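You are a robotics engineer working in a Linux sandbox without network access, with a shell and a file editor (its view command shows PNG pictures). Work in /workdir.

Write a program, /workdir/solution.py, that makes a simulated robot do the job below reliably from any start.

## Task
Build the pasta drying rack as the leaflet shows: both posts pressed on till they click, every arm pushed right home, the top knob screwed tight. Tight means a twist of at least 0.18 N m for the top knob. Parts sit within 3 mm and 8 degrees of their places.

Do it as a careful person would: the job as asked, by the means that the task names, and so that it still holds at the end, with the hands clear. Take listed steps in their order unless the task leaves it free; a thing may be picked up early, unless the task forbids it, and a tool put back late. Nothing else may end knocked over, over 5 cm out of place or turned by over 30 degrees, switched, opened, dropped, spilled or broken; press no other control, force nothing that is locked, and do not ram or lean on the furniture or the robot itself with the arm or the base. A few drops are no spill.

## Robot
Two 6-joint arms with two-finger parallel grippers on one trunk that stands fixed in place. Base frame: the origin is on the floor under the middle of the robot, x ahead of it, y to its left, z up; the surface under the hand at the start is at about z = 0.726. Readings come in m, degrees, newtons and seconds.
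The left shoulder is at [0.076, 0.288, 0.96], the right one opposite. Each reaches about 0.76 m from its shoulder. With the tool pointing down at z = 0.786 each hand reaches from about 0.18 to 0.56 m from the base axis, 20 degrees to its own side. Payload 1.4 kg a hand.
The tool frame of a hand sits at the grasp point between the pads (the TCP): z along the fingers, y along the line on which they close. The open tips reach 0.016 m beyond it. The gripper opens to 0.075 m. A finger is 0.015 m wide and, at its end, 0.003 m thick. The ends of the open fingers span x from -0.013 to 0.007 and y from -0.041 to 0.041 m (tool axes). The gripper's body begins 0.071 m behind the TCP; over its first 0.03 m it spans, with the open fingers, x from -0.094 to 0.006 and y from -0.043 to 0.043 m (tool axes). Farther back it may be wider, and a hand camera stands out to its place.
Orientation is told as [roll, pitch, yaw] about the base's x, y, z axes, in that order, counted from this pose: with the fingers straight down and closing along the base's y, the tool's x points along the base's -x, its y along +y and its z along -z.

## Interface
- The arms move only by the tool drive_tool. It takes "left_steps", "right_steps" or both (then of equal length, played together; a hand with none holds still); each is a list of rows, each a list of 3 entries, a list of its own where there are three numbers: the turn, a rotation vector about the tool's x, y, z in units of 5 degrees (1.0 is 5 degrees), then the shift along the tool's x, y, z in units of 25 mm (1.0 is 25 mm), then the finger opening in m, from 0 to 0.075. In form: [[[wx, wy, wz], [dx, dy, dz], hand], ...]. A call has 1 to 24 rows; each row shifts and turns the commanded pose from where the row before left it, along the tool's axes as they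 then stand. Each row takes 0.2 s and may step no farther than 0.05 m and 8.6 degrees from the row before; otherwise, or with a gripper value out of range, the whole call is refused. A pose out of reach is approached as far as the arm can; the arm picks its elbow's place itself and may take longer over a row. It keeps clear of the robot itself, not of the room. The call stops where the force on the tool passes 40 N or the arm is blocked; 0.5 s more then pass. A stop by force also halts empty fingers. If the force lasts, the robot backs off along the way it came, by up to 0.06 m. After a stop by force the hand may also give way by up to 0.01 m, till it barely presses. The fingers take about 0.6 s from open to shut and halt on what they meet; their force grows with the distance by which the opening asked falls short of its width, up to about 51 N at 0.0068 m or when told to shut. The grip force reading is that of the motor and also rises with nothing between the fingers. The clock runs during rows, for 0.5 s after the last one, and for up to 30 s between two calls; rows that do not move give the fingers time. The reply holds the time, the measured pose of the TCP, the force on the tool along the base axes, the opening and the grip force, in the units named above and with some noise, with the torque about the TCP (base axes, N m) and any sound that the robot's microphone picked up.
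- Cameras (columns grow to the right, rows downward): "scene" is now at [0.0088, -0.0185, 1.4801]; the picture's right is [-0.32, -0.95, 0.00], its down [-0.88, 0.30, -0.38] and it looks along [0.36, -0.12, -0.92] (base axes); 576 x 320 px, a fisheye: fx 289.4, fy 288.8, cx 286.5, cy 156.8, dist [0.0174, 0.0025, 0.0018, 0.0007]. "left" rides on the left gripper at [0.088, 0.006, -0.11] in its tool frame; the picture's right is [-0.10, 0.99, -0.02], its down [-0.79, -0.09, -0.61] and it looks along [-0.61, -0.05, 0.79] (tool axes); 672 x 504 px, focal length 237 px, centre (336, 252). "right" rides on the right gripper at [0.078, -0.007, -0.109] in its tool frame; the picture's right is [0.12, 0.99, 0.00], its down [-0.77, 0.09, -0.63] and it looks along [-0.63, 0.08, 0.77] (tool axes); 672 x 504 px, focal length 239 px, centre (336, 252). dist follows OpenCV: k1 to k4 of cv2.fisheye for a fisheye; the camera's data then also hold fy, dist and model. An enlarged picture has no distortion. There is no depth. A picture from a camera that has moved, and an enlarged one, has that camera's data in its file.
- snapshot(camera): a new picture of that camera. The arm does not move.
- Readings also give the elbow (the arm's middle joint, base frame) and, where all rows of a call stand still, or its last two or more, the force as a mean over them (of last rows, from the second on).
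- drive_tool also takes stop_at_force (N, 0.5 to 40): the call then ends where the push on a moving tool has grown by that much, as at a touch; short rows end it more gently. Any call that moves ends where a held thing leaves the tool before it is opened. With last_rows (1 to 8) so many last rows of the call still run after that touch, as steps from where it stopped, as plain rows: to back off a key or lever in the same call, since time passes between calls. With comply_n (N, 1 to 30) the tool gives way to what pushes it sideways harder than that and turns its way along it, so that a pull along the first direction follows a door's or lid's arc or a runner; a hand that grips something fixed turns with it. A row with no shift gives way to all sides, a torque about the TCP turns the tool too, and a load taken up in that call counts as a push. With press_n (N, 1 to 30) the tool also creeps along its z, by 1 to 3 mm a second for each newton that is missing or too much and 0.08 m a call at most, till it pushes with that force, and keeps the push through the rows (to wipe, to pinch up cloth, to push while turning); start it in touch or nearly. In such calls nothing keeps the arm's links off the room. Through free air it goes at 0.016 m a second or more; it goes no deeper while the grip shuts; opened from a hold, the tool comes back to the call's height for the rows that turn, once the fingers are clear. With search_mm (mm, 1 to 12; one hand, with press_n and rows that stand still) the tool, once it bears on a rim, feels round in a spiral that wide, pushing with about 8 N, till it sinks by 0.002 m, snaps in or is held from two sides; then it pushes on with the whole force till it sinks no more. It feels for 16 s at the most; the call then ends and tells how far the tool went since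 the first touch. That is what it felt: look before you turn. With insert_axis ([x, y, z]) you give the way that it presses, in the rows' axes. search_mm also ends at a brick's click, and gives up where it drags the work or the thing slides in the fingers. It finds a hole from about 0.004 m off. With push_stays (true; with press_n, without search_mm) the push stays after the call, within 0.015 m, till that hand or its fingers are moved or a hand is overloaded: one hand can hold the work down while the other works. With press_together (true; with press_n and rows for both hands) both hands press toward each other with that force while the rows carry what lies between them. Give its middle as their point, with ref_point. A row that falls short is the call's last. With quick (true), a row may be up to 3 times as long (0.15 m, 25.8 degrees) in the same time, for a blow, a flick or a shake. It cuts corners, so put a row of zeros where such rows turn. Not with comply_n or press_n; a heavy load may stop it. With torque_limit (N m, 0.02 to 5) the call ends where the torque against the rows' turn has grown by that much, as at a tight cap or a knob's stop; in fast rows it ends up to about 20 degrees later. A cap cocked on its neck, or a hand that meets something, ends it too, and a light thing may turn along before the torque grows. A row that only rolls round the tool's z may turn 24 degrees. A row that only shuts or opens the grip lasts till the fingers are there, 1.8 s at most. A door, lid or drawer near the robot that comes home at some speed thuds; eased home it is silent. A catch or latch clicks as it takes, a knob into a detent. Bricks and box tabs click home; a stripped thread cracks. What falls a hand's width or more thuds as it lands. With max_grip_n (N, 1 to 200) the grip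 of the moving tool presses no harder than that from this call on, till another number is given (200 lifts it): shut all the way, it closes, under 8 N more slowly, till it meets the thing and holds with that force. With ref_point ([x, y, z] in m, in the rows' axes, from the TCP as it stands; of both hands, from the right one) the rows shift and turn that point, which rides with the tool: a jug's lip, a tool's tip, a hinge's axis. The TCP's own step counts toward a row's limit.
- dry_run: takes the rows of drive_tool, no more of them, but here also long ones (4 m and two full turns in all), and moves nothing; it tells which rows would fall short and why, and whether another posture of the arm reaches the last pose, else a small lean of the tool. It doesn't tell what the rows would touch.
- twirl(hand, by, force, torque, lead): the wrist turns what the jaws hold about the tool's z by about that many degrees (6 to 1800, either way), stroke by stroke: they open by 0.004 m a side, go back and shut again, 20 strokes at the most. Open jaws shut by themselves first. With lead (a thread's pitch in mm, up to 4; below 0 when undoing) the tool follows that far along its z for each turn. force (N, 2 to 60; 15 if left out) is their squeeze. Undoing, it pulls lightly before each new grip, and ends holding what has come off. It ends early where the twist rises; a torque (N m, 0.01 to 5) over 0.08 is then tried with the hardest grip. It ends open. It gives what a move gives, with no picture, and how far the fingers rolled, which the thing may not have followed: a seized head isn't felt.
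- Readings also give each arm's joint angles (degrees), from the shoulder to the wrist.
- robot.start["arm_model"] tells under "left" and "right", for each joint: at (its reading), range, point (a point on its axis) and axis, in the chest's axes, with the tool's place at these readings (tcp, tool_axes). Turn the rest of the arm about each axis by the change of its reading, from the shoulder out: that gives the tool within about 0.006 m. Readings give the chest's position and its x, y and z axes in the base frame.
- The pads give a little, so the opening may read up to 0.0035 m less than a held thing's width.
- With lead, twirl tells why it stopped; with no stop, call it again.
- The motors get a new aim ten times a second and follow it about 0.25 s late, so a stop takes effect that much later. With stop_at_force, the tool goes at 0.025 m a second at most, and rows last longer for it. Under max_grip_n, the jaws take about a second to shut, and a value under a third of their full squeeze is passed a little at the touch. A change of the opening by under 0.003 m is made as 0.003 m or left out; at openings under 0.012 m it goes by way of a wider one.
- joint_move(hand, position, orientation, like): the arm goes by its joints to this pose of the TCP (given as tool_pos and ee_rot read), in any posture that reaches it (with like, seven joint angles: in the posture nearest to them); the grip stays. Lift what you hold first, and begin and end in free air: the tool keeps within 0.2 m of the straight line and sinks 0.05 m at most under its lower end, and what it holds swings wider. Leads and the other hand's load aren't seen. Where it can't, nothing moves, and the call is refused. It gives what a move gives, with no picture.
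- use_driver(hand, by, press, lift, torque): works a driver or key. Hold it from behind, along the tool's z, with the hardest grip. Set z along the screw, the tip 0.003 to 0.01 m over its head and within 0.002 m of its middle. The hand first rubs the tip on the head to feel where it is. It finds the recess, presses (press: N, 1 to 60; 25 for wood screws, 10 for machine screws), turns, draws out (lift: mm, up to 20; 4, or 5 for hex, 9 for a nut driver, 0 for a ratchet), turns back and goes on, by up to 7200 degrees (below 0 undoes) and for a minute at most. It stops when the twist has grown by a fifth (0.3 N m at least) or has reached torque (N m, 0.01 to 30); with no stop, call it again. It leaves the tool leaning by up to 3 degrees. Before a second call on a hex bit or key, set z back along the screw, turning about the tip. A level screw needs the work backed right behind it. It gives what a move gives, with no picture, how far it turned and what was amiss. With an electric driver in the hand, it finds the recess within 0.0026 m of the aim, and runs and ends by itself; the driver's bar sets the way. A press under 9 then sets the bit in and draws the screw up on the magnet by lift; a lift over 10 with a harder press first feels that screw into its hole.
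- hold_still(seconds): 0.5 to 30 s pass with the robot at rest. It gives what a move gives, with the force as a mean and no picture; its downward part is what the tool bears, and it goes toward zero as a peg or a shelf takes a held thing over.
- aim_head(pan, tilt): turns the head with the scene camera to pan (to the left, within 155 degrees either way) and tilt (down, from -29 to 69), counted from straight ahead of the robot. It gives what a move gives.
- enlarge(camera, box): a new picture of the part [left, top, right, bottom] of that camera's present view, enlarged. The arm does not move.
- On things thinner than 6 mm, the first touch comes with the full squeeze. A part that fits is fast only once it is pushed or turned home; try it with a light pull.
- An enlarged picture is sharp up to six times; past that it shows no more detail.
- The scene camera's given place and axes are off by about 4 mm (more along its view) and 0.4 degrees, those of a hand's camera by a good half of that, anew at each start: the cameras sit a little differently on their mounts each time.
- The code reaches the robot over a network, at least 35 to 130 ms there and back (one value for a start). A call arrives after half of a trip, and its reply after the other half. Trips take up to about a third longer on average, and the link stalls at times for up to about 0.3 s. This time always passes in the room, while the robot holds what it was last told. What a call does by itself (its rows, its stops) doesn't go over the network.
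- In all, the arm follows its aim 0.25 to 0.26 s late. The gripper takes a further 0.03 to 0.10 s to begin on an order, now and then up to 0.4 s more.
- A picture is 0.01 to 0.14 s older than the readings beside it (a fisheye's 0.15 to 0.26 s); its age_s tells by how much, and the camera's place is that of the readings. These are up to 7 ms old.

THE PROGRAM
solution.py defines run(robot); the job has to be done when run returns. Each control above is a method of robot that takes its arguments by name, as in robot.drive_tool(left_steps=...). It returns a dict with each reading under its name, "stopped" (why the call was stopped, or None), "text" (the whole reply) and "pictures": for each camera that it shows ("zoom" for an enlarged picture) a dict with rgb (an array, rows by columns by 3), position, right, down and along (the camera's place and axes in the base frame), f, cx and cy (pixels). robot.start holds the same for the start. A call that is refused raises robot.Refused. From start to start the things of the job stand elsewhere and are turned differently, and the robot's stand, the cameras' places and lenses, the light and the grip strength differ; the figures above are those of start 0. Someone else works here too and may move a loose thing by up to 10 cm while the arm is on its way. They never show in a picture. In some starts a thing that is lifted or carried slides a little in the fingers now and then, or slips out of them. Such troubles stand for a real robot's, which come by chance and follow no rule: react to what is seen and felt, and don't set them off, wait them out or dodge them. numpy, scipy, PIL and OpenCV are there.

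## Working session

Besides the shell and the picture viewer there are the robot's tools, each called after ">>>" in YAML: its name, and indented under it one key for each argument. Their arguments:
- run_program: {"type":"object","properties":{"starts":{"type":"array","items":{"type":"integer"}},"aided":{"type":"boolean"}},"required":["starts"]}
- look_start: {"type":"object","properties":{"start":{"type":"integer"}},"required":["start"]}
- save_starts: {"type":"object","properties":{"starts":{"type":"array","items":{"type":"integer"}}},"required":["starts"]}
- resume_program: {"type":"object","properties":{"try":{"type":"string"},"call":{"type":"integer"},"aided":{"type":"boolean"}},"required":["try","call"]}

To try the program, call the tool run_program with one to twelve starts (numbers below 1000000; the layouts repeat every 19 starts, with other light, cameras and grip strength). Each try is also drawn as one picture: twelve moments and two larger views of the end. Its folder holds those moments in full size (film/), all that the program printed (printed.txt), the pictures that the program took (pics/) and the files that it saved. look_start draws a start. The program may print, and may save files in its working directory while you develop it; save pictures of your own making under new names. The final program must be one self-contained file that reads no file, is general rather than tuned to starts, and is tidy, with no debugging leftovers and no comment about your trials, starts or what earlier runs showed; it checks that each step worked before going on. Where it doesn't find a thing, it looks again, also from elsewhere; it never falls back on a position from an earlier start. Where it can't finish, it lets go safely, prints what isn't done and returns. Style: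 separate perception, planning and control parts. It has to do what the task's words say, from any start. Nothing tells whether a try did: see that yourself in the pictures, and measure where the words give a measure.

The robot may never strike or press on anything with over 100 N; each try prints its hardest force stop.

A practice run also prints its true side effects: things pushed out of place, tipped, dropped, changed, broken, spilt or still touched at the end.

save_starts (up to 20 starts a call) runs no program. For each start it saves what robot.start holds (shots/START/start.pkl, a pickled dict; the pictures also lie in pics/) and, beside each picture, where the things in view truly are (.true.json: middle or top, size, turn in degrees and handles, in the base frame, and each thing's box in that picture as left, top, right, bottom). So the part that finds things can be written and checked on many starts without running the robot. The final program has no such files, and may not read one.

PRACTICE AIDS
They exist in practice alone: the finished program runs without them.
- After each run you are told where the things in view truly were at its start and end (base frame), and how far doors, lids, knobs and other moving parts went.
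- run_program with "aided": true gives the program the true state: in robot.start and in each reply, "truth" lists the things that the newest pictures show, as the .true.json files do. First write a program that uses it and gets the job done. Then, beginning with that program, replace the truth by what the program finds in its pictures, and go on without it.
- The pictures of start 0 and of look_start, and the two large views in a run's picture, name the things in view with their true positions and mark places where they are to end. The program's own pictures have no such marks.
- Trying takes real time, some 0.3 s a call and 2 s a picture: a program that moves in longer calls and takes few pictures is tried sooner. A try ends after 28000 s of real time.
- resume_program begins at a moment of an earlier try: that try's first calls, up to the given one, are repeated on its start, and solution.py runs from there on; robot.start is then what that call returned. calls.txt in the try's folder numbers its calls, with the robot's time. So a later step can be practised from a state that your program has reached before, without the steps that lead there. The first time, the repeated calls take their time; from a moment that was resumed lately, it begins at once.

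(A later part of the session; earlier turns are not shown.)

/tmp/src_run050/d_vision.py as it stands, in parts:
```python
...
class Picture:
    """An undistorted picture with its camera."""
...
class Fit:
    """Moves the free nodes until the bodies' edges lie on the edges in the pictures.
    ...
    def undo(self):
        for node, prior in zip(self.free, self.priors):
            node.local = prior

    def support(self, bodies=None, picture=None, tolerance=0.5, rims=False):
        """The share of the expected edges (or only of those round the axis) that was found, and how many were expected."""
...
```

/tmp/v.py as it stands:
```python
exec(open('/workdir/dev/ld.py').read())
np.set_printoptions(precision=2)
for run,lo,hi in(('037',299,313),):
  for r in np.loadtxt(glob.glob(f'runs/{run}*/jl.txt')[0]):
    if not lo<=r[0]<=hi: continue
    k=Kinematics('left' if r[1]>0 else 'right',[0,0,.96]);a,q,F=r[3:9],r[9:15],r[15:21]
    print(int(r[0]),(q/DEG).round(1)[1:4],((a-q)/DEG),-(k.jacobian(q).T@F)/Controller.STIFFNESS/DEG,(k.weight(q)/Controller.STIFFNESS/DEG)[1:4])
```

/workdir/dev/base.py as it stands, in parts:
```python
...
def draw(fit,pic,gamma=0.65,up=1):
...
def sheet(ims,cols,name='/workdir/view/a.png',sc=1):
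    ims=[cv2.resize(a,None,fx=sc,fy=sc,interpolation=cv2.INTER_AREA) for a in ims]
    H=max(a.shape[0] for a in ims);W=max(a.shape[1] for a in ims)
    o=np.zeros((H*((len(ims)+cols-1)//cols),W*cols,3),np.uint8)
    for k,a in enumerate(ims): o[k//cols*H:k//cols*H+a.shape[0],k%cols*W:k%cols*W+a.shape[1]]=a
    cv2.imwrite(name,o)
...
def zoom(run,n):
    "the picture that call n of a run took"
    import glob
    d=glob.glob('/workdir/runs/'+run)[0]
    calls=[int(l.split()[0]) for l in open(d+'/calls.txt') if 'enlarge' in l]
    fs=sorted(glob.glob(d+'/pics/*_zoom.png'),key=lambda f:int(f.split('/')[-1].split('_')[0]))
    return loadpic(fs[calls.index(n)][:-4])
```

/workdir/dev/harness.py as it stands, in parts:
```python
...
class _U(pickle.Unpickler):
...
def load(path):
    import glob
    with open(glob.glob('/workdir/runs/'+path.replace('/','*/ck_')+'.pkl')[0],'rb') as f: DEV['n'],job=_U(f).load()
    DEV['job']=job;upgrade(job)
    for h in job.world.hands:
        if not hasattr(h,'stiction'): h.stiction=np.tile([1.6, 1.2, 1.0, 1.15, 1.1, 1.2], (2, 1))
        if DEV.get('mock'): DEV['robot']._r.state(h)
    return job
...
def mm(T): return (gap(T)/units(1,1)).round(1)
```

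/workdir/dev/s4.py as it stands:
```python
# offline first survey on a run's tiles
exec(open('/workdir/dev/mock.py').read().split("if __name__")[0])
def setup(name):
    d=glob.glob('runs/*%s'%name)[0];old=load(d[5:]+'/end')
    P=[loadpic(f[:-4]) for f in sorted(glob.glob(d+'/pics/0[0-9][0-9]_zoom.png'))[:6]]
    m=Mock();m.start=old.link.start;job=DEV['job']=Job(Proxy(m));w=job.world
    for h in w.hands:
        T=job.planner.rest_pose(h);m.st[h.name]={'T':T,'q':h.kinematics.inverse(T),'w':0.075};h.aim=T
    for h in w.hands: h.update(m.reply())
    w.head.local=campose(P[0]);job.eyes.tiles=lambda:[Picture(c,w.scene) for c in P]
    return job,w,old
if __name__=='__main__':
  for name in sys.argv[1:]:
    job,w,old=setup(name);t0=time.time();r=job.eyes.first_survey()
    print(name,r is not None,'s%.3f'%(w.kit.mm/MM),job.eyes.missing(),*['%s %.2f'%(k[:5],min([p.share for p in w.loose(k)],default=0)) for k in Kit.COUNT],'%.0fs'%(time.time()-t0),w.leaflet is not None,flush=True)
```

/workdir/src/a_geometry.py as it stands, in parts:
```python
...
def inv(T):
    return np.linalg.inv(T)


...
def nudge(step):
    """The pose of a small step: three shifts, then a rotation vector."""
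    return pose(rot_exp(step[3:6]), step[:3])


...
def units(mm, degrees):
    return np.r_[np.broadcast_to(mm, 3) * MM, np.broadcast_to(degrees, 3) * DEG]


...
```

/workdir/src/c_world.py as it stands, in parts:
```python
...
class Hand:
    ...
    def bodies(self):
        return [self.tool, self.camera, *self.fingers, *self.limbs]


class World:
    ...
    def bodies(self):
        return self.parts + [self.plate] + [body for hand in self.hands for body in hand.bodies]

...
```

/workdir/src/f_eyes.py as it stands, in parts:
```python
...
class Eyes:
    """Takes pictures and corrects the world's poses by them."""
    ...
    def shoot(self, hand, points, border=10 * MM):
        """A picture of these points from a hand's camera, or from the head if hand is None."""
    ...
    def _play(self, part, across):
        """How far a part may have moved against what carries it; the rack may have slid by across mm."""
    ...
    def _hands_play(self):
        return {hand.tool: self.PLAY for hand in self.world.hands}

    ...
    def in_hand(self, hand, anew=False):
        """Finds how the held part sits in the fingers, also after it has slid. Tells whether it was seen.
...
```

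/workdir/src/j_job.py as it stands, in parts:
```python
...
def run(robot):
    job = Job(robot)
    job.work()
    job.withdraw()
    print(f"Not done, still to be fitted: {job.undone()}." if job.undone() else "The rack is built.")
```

```bash
cd /workdir && (timeout 570 python dev/s4.py 050_start190 050_start191 050_start192 050_start193 050_start194 050_start195 > /tmp/s3a.txt 2>&1 &  timeout 570 python dev/s4.py 050_start197 050_start198 050_start199 050_start200 050_start206 050_start208 > /tmp/s3b.txt 2>&1; wait); cat /tmp/s3a.txt /tmp/s3b.txt; ls runs/050_start191* | head -40; cat dev/ld.py; cat dev/v.py
```

```text
050_start190 True s0.987 {} foot 0.87 long  0.93 hub 0.78 arm 0.97 short 0.81 knob 0.93 10s True
050_start191 True s1.001 {} foot 0.92 long  0.94 hub 0.84 arm 0.96 short 0.85 knob 0.96 8s True
050_start192 True s1.000 {} foot 0.92 long  0.91 hub 0.76 arm 0.96 short 0.85 knob 0.89 14s True
050_start193 True s1.062 {} foot 0.84 long  0.90 hub 0.79 arm 0.96 short 0.84 knob 0.93 18s True
050_start194 True s1.013 {} foot 0.93 long  0.92 hub 0.86 arm 0.93 short 0.77 knob 0.91 9s True
050_start195 True s0.992 {} foot 0.84 long  0.92 hub 0.83 arm 0.98 short 0.77 knob 0.94 12s True
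050_start197 True s1.061 {} foot 0.86 long  0.93 hub 0.86 arm 0.97 short 0.80 knob 0.93 17s True
050_start198 True s0.981 {} foot 0.80 long  0.95 hub 0.83 arm 0.97 short 0.81 knob 0.96 9s True
050_start199 True s1.051 {} foot 0.94 long  0.94 hub 0.86 arm 0.97 short 0.77 knob 0.87 22s True
050_start200 True s1.017 {} foot 0.91 long  0.93 hub 0.83 arm 0.97 short 0.73 knob 0.87 22s True
050_start206 True s1.043 {} foot 0.93 long  0.90 hub 0.84 arm 0.91 short 0.86 knob 0.96 9s True
050_start208 True s1.049 {} foot 0.92 long  0.93 hub 0.84 arm 0.96 short 0.84 knob 0.91 9s True
calls.txt
ck_cal.pkl
ck_end.pkl
ck_hub3.pkl
ck_long2.pkl
ck_trouble123.pkl
ck_trouble229.pkl
ck_trouble255.pkl
ck_trouble257.pkl
ck_trouble258.pkl
ck_trouble259.pkl
ck_trouble260.pkl
ck_trouble261.pkl
dev.txt
f0056_000_0.jpg
f0072_001_0.jpg
f0075_002_0.jpg
f0087_003_0.jpg
f0087_003_1.jpg
f0092_004_0.jpg
f0092_004_1.jpg
f0101_005_0.jpg
f0101_005_1.jpg
f0113_006_0.jpg
f0113_006_1.jpg
f0118_007_0.jpg
f0137_008_0.jpg
f0149_009_0.jpg
f0149_009_1.jpg
f0156_010_0.jpg
f0156_010_1.jpg
f0162_011_0.jpg
f0162_011_1.jpg
f0169_012_0.jpg
f0169_012_1.jpg
f0183_013_0.jpg
f0183_013_1.jpg
f0189_014_0.jpg
f0189_014_1.jpg
f0199_015_0.jpg
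import glob,sys,os
os.environ["OPENBLAS_NUM_THREADS"]="1"
for f in sorted(glob.glob('/workdir/src/[a-z]_*.py'))+['/workdir/dev/base.py','/workdir/dev/harness.py','/workdir/dev/steps.py']: exec(compile(open(f).read(),f,'exec'))
import sys,glob,cv2,numpy as np
d=glob.glob('/workdir/runs/'+sys.argv[1])[0];cols=int(sys.argv[2]);sc=float(sys.argv[3]);ims=[]
for n in sys.argv[4:]:
    n,*k=n.split('.')
    for f in sorted(glob.glob(d+'/f%04d_*%s.jpg'%(int(n),''.join(k)))):
        im=cv2.imread(f);im=cv2.resize(im,None,fx=sc*672/im.shape[1],fy=sc*672/im.shape[1],interpolation=cv2.INTER_AREA);cv2.putText(im,f.split('/')[-1],(2,12),0,0.45,(0,255,255));ims.append(im)
H=max(i.shape[0] for i in ims);W=max(i.shape[1] for i in ims);rows=-(-len(ims)//cols);o=np.zeros((rows*H,cols*W,3),np.uint8)
for k,i in enumerate(ims): o[k//cols*H:k//cols*H+i.shape[0],k%cols*W:k%cols*W+i.shape[1]]=i
cv2.imwrite('/workdir/view/a.png',o)
```

```bash
cd /workdir && dev/lg 050_start191 'tap' | awk -F'[# ]' '$2>=195 && $2<=232' | cut -c1-220; ls runs/050_start191*/k02[0-3]*; cat src/d_vision.py
```

```text
#199 rack 0.95(289)/0.93(349) [322.9 -139.5 758.1] lon0.1 hub0.1
#201 face 0.9897595550165404 [3.354 1.856 -0. ]
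#201 hold arm left 0.6 97.2 tilt 220 29 [0.397 -0.025 0.757]
#203 hold arm right 3.0 81.9 tilt 110 29 [0.311 -0.31 0.757]
#206 locate arm 0.96(122) 0.84(472) 0.96 [-0.3 3. 1.9 0.1 -0.2 0.5]
#207 locate arm 0.98(128) 0.95(475) 0.98 [-1.5 -0. -0.7 0.1 0.1 0.3]
#214 take arm (([0.1, 0.5, 0.2, 0.5, 0.3, -0. ]), 0.0099) (([-0.3, -0.1, -0.3, -0.3, -0.2, 0. ]), 0.0099)
#216 in hand arm 0.95 [26. 1.1 2.6 0.6 -10.5 -0.1]
#217 in hand arm 0.95 [-3.4 -0.4 1.8 -0.1 2.3 -0.1]
#221 in hand arm 0.96 [-0.4 -0.5 0.2 -0.1 0.2 -0.2]
#224 in hand arm 0.95 [-0.7 -0.1 0.1 -0.2 0.4 0.1]
#226 look 0.82(231)/0.93(563) 0.68(82)/0.34(74) [-3.2 -6.8 40.7 -1.8 1.2 -0.7] doubt 0.46 [322.5 -139.7 758.2]
#227 in hand arm 0.96 [-0.2 -0.1 -0.1 -0. 0.1 -0. ]
#229 look 0.82(231)/0.93(564) 0.69(81)/0.40(74) [-3.6 -7. 40.7 -1.8 1.3 -0.8] doubt 0.42 [322.5 -139.7 758.2]
#229 Trouble: the arm and its seat aren't both seen
#229 checkpoint trouble229 t=557 cpu=60
runs/050_start191/k0206_016_.pkl
runs/050_start191/k0207_017_.pkl
runs/050_start191/k0226_018_.pkl
runs/050_start191/k0229_019_.pkl
# ======================================================================================
# Perception: fitting the edges of modelled bodies to pictures
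# ======================================================================================


class Picture:
    """An undistorted picture with its camera."""

    def __init__(self, data, camera):
        self.rgb, self.camera = data["rgb"], camera
        self.f, self.centre = data["f"], np.array([data["cx"], data["cy"]]) - 0.5
        self.size = np.array(self.rgb.shape[1::-1])
        self.blockers, self._levels = [], {}

    def project(self, points):
        local = place(inv(self.camera.world), points)
        return self.f * local[..., :2] / np.maximum(local[..., 2:], 1e-4) + self.centre

    def rays(self, pixels):
        plane = (np.asarray(pixels, float) - self.centre) / self.f
        return unit(np.concatenate([plane, np.ones_like(plane[..., :1])], -1) @ self.camera.world[:3, :3].T)

    def at_height(self, pixels, z):
        eye, rays = self.camera.world[:3, 3], self.rays(pixels)
        return eye + rays * (z - eye[2]) / rays[..., 2:]

    def shows(self, pixels, border=3):
        return ((pixels > border) & (pixels < self.size - border)).all(-1)

    def sample(self, blur, pixels):
        if blur not in self._levels:
            self._levels[blur] = cv2.GaussianBlur(self.rgb.astype(np.float32), (0, 0), blur)
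        maps = np.asarray(pixels, np.float32).reshape(len(pixels), -1, 2)
        values = cv2.remap(self._levels[blur], maps, None, cv2.INTER_LINEAR, borderMode=cv2.BORDER_REPLICATE)
        return values.reshape(np.shape(pixels)[:-1] + (3,))


def tone(rgb):
    """Brightness and two colour differences, logarithmic so that shade doesn't matter."""
    return np.log(rgb + 25) @ np.float32([[1 / 3, 1, -0.5], [1 / 3, 0, 1], [1 / 3, -1, -0.5]])


class Trace:
    """The edge samples of one body that one picture should show."""

    def __init__(self, picture, body, blockers, most=260):
        self.picture, self.body = picture, body
        eye, T = picture.camera.world[:3, 3], body.world
        points, tangents, outward, weight = body.shape.outline(place(inv(T), eye))
        world = place(T, points)
        keep = np.flatnonzero(picture.shows(picture.project(world)))
        for other in [*blockers, *picture.blockers]:
            if len(keep):
                back, ends = inv(other.world), world[keep] + (other is body) * 2 * MM * unit(eye - world[keep])
                keep = keep[~other.shape.hides(place(back, eye), place(back, ends), other.shape.slack)]
        self.seen = len(keep)
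        if len(keep) > most:
            keep = keep[np.linspace(0, len(keep) - 1, most).astype(int)]
        self.points, self.weight = points[keep], weight[keep]
        self.pixels = self.project()
        along = unit(picture.project(place(T, self.points + 1e-4 * tangents[keep])) - self.pixels)
        outside = picture.project(place(T, self.points + 1e-4 * outward[keep])) - self.pixels
        self.normal = along[:, ::-1] * (1, -1)
        self.normal[(self.normal * outside).sum(1) < 0] *= -1
        self.rim = np.abs(tangents[keep, 2]) < 0.5
        self.per_mm = picture.f * MM / np.median(norm(world[keep] - eye)) if len(keep) else 1.0

    def __len__(self):
        return len(self.points)

    def project(self):
        return self.picture.project(place(self.body.world, self.points))

    def strength(self, before, after, inside):
        """How much a step of colour looks like this body's edge, from 0 to 1."""
        step = np.square(after - before).sum(-1)
        value = 0.6 * step / (step + 0.035 ** 2) + 0.4 * step / (step + 0.2 ** 2)
        if self.body.shape.pale:
            value = value * np.clip((inside[..., 1] - 0.02) / 0.15, 0.15, 1)
        return value

    def shift_scores(self, shifts, stride):
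        """The summed edge strength under the samples for each shift of them all in the picture."""
        blur = 1.0 if stride < 2 else 2.0 if stride < 4 else 3.5
        some = slice(None, None, 1 + len(self) // 130)
        at, normal = self.pixels[some, None] + shifts, self.normal[some, None] * 1.5 * blur
        before, after = (tone(self.picture.sample(blur, at + k * normal)) for k in (-1, 1))
        return self.weight[some] @ self.strength(before, after, before) * some.step

    def search(self, reach, offset=(0, 0)):
        """Finds the strongest few edges along each sample's normal, within reach pixels."""
        blur = 1.0 if reach < 9 else 1.5
        steps = np.arange(-int(reach) - 4, int(reach) + 5)
        self.anchor = self.pixels + offset
        line = self.anchor[:, None] + self.normal[:, None] * steps[:, None]
        side = self.normal[:, None, ::-1] * (1, -1) * min(2.0, 0.5 * self.per_mm)
        rgb = sum(self.picture.sample(blur, line + k * side) for k in (-1, 0, 1)) / 3
        colour = tone(rgb)
        inside = rgb[:, (-5 < steps) & (steps < -1)].mean((1, 2))
        self.lit = np.clip(np.minimum((245 - inside) / 20, (inside - 15) / 25 if self.body.shape.pale else 1), 0.15, 1)
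        slope, wide = norm(colour[:, 4:-2] - colour[:, 2:-4]), norm(colour[:, 8:] - colour[:, :-8]) / 4
        value = self.strength(colour[:, 2:-6], colour[:, 6:-2], colour[:, 1:-7])
        value *= (slope[:, 1:-1] >= slope[:, :-2]) & (slope[:, 1:-1] > slope[:, 2:]) & self.picture.shows(line[:, 4:-4])
        value *= np.clip(2 * (slope[:, 1:-1] / (wide + 1e-6) - 1), 0.1, 1)
        step = rgb[:, 6:-2] - rgb[:, 2:-6]
        bulge = rgb[:, 3:-5] + rgb[:, 4:-4] + rgb[:, 5:-3] - 1.5 * (rgb[:, 6:-2] + rgb[:, 2:-6])
        exact = steps[4:-4] - np.clip(1.5 * (bulge * step).sum(-1) / (np.square(step).sum(-1) + 1e-6), -1.2, 1.2)
        best = np.argsort(-value, 1)[:, :4]
        self.values = np.take_along_axis(value, best, 1)
        self.offsets = np.where(self.values > 0, np.take_along_axis(exact, best, 1), 0)

    def match(self, tolerance, at=None):
        """For each sample: how far off the likeliest edge lies, in pixels, and how far it is to be trusted."""
        now = ((self.project() - self.anchor) * self.normal).sum(1, keepdims=True)
        trust = self.values / (1 + ((self.offsets - (now if at is None else at)) / tolerance) ** 2) ** 2
        pick = trust.argmax(1)[:, None]
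        return np.take_along_axis(self.offsets - now, pick, 1)[:, 0], np.take_along_axis(trust, pick, 1)[:, 0]

    def jacobian(self, free):
        """How the samples move along their normals when the free nodes are nudged."""
        camera, points = self.picture.camera.world, place(self.body.world, self.points)
        local = place(inv(camera), points)
        slope = np.c_[self.normal, -(self.normal * local[:, :2]).sum(1) / local[:, 2]]
        slope = (slope * self.picture.f / local[:, 2:]) @ camera[:3, :3].T
        J = np.zeros((len(self), 6 * len(free)))
        for i, node in enumerate(free):
            sign = (node in self.body.chain()) - (node in self.picture.camera.chain())
            if sign:
                T = node.world
                J[:, 6 * i:6 * i + 6] = sign * np.c_[slope @ T[:3, :3], np.cross(points - T[:3, 3], slope) @ T[:3, :3]]
        return J


class Fit:
    """Moves the free nodes until the bodies' edges lie on the edges in the pictures.

    free gives each such node the covariance of its present pose.
    """

    def __init__(self, pictures, bodies, free, blockers=()):
        self.pictures, self.bodies = pictures, bodies
        self.blockers = list(dict.fromkeys([*bodies, *blockers]))
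        nodes = [n for end in [*bodies, *(p.camera for p in pictures)] for n in end.chain()]
        self.free = [n for n in free if n in nodes]
        self.priors = [n.local for n in self.free]
        self.covariance = block_diag(*(free[n] + 1e-12 * np.eye(6) for n in self.free))
        self.stiffness = self.information = inv(self.covariance)
        self.traces = []

    def _trace(self):
        traces = (Trace(p, b, self.blockers) for p in self.pictures for b in self.bodies)
        self.traces = [t for t in traces if len(t) > 3]

    def _mover(self, trace):
        """The nearest free node that can move this body in its picture by much."""
        body, camera = trace.body.chain(), trace.picture.camera.chain()
        loose = [n for n, variances in zip(self.free, np.diag(self.covariance).reshape(-1, 6)) if variances[:3].sum() > (0.4 * MM) ** 2]
        return next((n for n in body + camera if n in loose and (n in body) != (n in camera)), None)

    def _capture(self):
        """Slides each group of bodies over each picture, as far as the priors allow, to where it fits best."""
        groups = {}
        for trace in self.traces:
            groups.setdefault((trace.picture, self._mover(trace)), []).append(trace)
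        for traces in groups.values():
            J = np.vstack([t.jacobian(self.free) for t in traces])
            sigma = np.sqrt(np.percentile((J @ self.covariance * J).sum(1), 80)) + 0.5
            stride = float(np.clip(0.9 * traces[0].per_mm, max(1.5, sigma / 8), max(6, sigma / 8)))
            axis = np.arange(-np.ceil(2.5 * sigma / stride), np.ceil(2.5 * sigma / stride) + 1) * stride
            shifts = np.stack(np.meshgrid(axis, axis), -1).reshape(-1, 2)
            shifts = shifts[norm(shifts) <= axis[-1]]
            score = sum(t.shift_scores(shifts, stride) for t in traces) / sum(t.weight.sum() for t in traces)
            best = shifts[np.argmax(score - 0.012 * np.square(norm(shifts) / sigma))]
            for trace in traces:
                trace.search(np.clip(4 * trace.per_mm, 5, 24), best)

    def strain(self):
        return np.concatenate([gap(inv(prior) @ n.local) for prior, n in zip(self.priors, self.free)])

    def _step(self, tolerance_mm, at=None):
        self.information = self.stiffness.copy()
        pull = -self.stiffness @ self.strain()
        for trace in self.traces:
            tolerance = np.hypot(tolerance_mm * trace.per_mm, 1.2)
            miss, trust = trace.match(tolerance, at)
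            J = trace.jacobian(self.free)
            weighted = J.T * (trust * trace.weight / tolerance ** 2)
            self.information += weighted @ J
            pull += weighted @ miss
        for node, step in zip(self.free, np.linalg.solve(self.information, pull).reshape(-1, 6)):
            node.local = node.local @ nudge(step)

    def run(self, capture=True, tolerances=(1.5, 0.7, 0.3)):
        if capture:
            self._trace()
            self._capture()
            for at in (0, None, None):
                self._step(2.5, at)
        for tolerance in tolerances:
            self._trace()
            for trace in self.traces:
                trace.search(np.clip(2.5 * tolerance * trace.per_mm, 3, 20))
            for _ in range(4):
                self._step(tolerance)
        return self

    def undo(self):
        for node, prior in zip(self.free, self.priors):
            node.local = prior

    def support(self, bodies=None, picture=None, tolerance=0.5, rims=False):
        """The share of the expected edges (or only of those round the axis) that was found, and how many were expected."""
        found = total = 0.0
        for trace in self.traces:
            if (bodies is None or trace.body in bodies) and picture in (None, trace.picture):
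                trust = trace.match(tolerance * np.hypot(trace.per_mm, 4.0))[1]
                weight = trace.weight * trace.lit * (trace.rim | (not rims))
                found += np.minimum(trust / 0.5, 1) @ weight
                total += weight.sum()
        return found / max(total, 1), total

    def certainty(self, body, tolerance=0.5):
        """The body's support, but less where only its sides were found and not its ends."""
        ends, count = self.support([body], None, tolerance, True)
        return min(self.support([body], None, tolerance)[0], ends + 0.2 + (count < 6))

    def gauges(self, body):
        """Whether enough of a body's ends was found to tell where it is along its axis."""
        ends, count = self.support([body], rims=True)
        return ends > 0.5 and count >= 6

    def denies(self, body, least):
        """Whether enough of a body should show to tell that it isn't there."""
        return self.certainty(body) < least and self.support([body])[1] > 12

    def doubt(self, a, b, point):
        """The largest standard deviation of a point of body a as seen from body b."""
        J = np.zeros((3, 6 * len(self.free)))
        for i, node in enumerate(self.free):
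            T, sign = node.world, (node in a.chain()) - (b is not None and node in b.chain())
            J[:, 6 * i:6 * i + 6] = sign * np.c_[T[:3, :3], np.cross(T[:3, :3].T, point - T[:3, 3]).T]
        return np.sqrt(np.linalg.eigvalsh(J @ np.linalg.solve(self.information, J.T))[-1])
```

```bash
cd /workdir && cat > dev/q1.py <<'E'
exec(open('/workdir/dev/ld.py').read())
os.chdir('/tmp')
def log(*a): print(*a)
def test(run,k,hn,handpic,headpic):
    fit,w=_U(open(glob.glob(f'/workdir/runs/{run}/k{k:04d}*')[0],'rb')).load()
    fit.undo()
    hand=w.hands[hn];hand.tool.local=np.eye(4)
    e=Eyes.__new__(Eyes);e.world=w
    e.shoot=lambda h,*a:Picture(zoom(run,handpic),hand.camera) if h else Picture(zoom(run,headpic),w.scene)
    t=time.time();print(run,'before',mm(hand.held.local));r=e.in_hand(hand,True);print(r,mm(hand.held.local),'%.1fs'%(time.time()-t))
    pics=[e.shoot(hand),e.shoot(None)]
    f=Fit(pics,w.rack+[hand.held],{**e._hands_play(),w.foot:e._play(w.foot,2),hand.held:e._play(hand.held,0)},w.bodies()).run()
    print([np.round(f.support(b,p),2) for b in (w.rack,[hand.held]) for p in pics])
    return [draw(f,p) for p in pics]
ims=test('050_start191',226,0,227,226)
print(open('/workdir/runs/050_start192/dev.txt').read().split('#936')[1][:100])
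sheet(ims,2,sc=0.8)
E
python dev/q1.py; dev/lg 050_start192 'tap' | awk -F'[# ]' '$2>=925 && $2<=962' | cut -c1-200; ls runs/050_start192/k09[3-6]*
```

```text
050_start191 before [-37.8  -0.3  91.7 173.7   1.2  46.5]
in hand arm 0.91 [-4.3 -2.3 -0.2 -1.   1.8 -0.5]
True [-41.7   1.9  89.7 172.    1.6  48.9] 1.6s
[array([  0.81, 242.15]), array([  0.93, 562.88]), array([ 0.65, 65.83]), array([ 0.9, 73.3])]
 in hand arm 0.97 [ 27.2  -3.    2.7  -0.6 -11.1  -1.4]
#939 in hand arm 0.98 [-0.7  0.   0.1  0.1  
#925 hold arm right 1.6 74.7 tilt 220 29 [0.45 -0.145 0.742]
#928 locate arm 0.99(117) 0.99(146) 0.99 [-1.2 2.1 1.1 -0.5 -0.3 -0.4]
#929 locate arm 0.98(122) 0.96(333) 0.98 [1.9 -1.9 1.1 -0.4 -0.5 -0.3]
#933 take arm (([0.2, -0.4, 0.7, 0.1, 0. , -0.1]), 0.0101) (([-1.4, 0.1, -0.6, -0.1, -0.3, 0.1]), 0.0099)
#935 in hand arm 0.97 [-4.1 -0.7 0.2 -0. 2.6 -0.4]
#936 in hand arm 0.97 [27.2 -3. 2.7 -0.6 -11.1 -1.4]
#939 in hand arm 0.98 [-0.7 0. 0.1 0.1 0.4 -0. ]
#943 in hand arm 0.95 [0.4 -0.4 0.8 -0.2 -0.1 -0.2]
#945 look 0.95(691)/0.92(1285) 1.00(52)/0.96(65) [-0.2 3.7 39.9 0.1 -0.6 -0.4] doubt 0.51 [333.9 137.5 742.3]
#950 look 0.96(812)/0.91(1263) 0.98(62)/0.92(65) [0.3 0.5 18.3 0.2 -0.6 0.3] doubt 0.48 [333.9 137.4 742.3]
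#951 creep [-0.7 -2. 15.3 0.4 0.3 0.1]
#952 creep [0.1 0.5 11.9 0.7 -0.1 0.4]
#953 lean 0.0 True [0.3 0.6 9.3 0. 0.1 -0.1] [3. 2.93 2.51]
#954 lean 0 True [-0.1 0.7 9.2 -0. 0. -0.1] [-2.11 0.52 -1.42]
#956 look 0.95(847)/0.92(1247) 1.00(45)/0.97(45) [0.1 0.3 10. 0.2 -0.1 -0.1] doubt 0.72 [334. 137.5 742.4]
#958 look 0.94(465)/0.92(1211) 0.96(130)/0.24(62) [0.1 -0.3 43.1 0.2 -0.7 -0.7] doubt 0.59 [333.6 137.5 742.4]
runs/050_start192/k0945_112_.pkl
runs/050_start192/k0950_113_.pkl
runs/050_start192/k0956_114_.pkl
runs/050_start192/k0958_115_.pkl
runs/050_start192/k0963_116_.pkl
```

View /workdir/view/a.png

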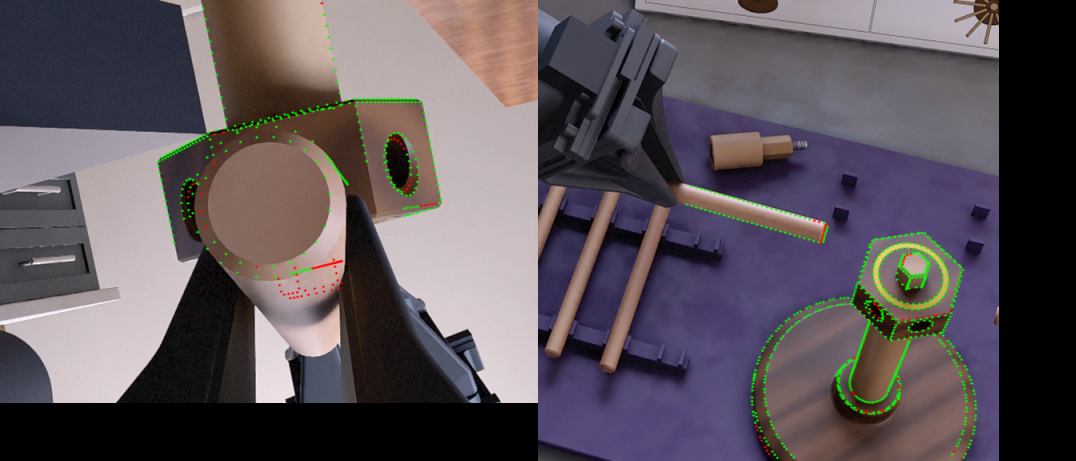

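```bash
cd /workdir && cat > dev/q1.py <<'E'
exec(open('/workdir/dev/ld.py').read())
os.chdir('/tmp')
def log(*a): print(*a)
def test(run,k,hn,handpic,headpic,delta):
    fit,w=_U(open(glob.glob(f'/workdir/runs/{run}/k{k:04d}*')[0],'rb')).load()
    fit.undo()
    hand=w.hands[hn];hand.tool.local=np.eye(4)
    hand.held.local=hand.held.local@inv(nudge(np.array(delta)*units(1,1)))
    e=Eyes.__new__(Eyes);e.world=w
    e.shoot=lambda h,*a:Picture(zoom(run,handpic),hand.camera) if h else Picture(zoom(run,headpic),w.scene)
    t=time.time();print(run,'before',mm(hand.held.local));r=e.in_hand(hand,False);print(r,mm(hand.held.local),'%.1fs'%(time.time()-t))
    pics=[e.shoot(hand),e.shoot(None)]
    f=Fit(pics,w.rack+[hand.held],{**e._hands_play(),w.foot:e._play(w.foot,2),hand.held:e._play(hand.held,0)},w.bodies()).run()
    print([np.round(f.support(b,p),2) for b in (w.rack,[hand.held]) for p in pics])
    return [draw(f,p) for p in pics]
_b=best_fit
def best_fit(pictures,part,guesses,*a,**k):
    if len(guesses)>1: print(np.round([_b(pictures,part,[g],*a,**k) for g in guesses],2).reshape(5,7))
    r=_b(pictures,part,guesses,*a,**k);print('bf %.2f'%r);return r
ims=test('050_start191',226,0,227,226,[25,0.5,2.8,0.5,-10,0])
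ims+=test('050_start192',958,1,943,958,[27.2,-3,2.7,-0.6,-11.1,-1.4])
sheet(ims,2,sc=0.7)
E
python dev/q1.py
```

```text
050_start191 before [-58.7  -0.2  77.8 168.6   1.1  61.3]
bf 0.53
[[0.74 0.93 0.66 0.74 0.88 0.54 0.46]
 [0.68 0.67 0.68 0.71 0.41 0.41 0.36]
 [0.75 0.68 0.76 0.73 0.64 0.23 0.4 ]
 [0.33 0.43 0.34 0.6  0.44 0.27 0.43]
 [0.31 0.33 0.37 0.33 0.32 0.28 0.32]]
bf 0.93
bf 0.91
in hand arm 0.91 [-0.3  1.1  0.9  0.8  0.5 -0.1]
True [ -58.4   -1.2   76.9 -168.8   -1.7  -62.2] 3.2s
[array([  0.88, 221.83]), array([  0.93, 563.4 ]), array([  0.96, 116.12]), array([ 0.96, 79.05])]
050_start192 before [-41.7   0.1  60.9 169.3   0.   60.8]
bf 0.96
in hand arm 0.96 [-1.6 -1.5  0.3 -0.1  0.7 -0.7]
True [-42.7   1.5  59.6 168.7   0.9  61.7] 0.1s
[array([  0.89, 351.86]), array([   0.93, 1212.1 ]), array([  0.97, 124.2 ]), array([ 0.9 , 57.88])]
```

View /workdir/view/a.png

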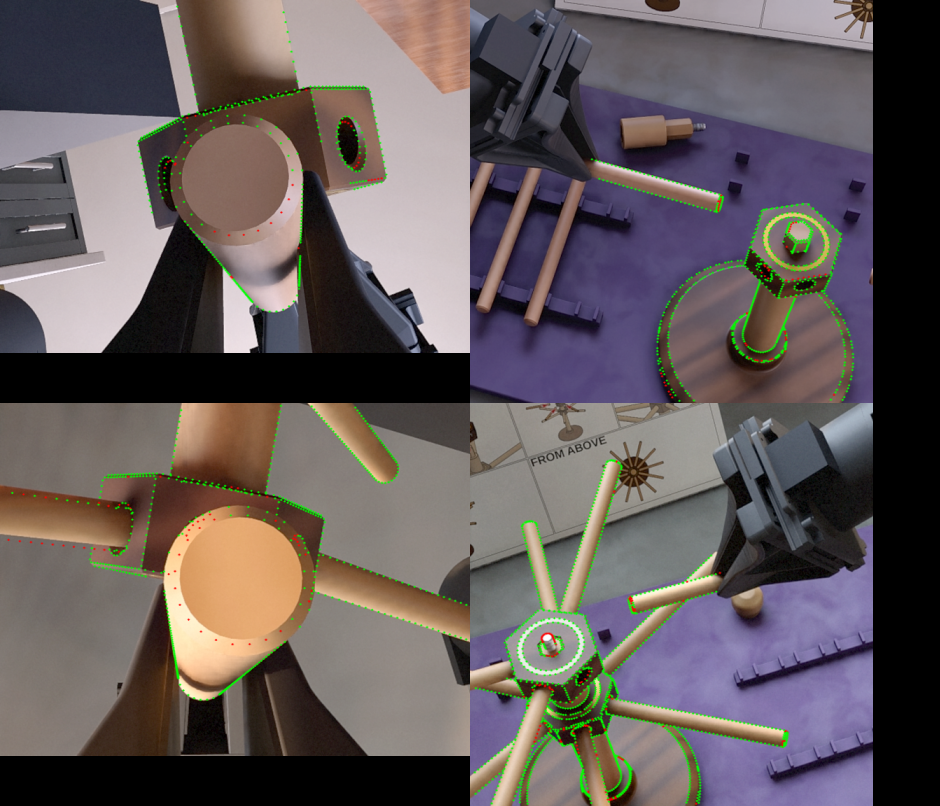

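```bash
cd /workdir && dev/mk && rm -rf /tmp/src_run051 && cp -r src /tmp/src_run051 && du -sh runs
```

```text
15G	runs
```

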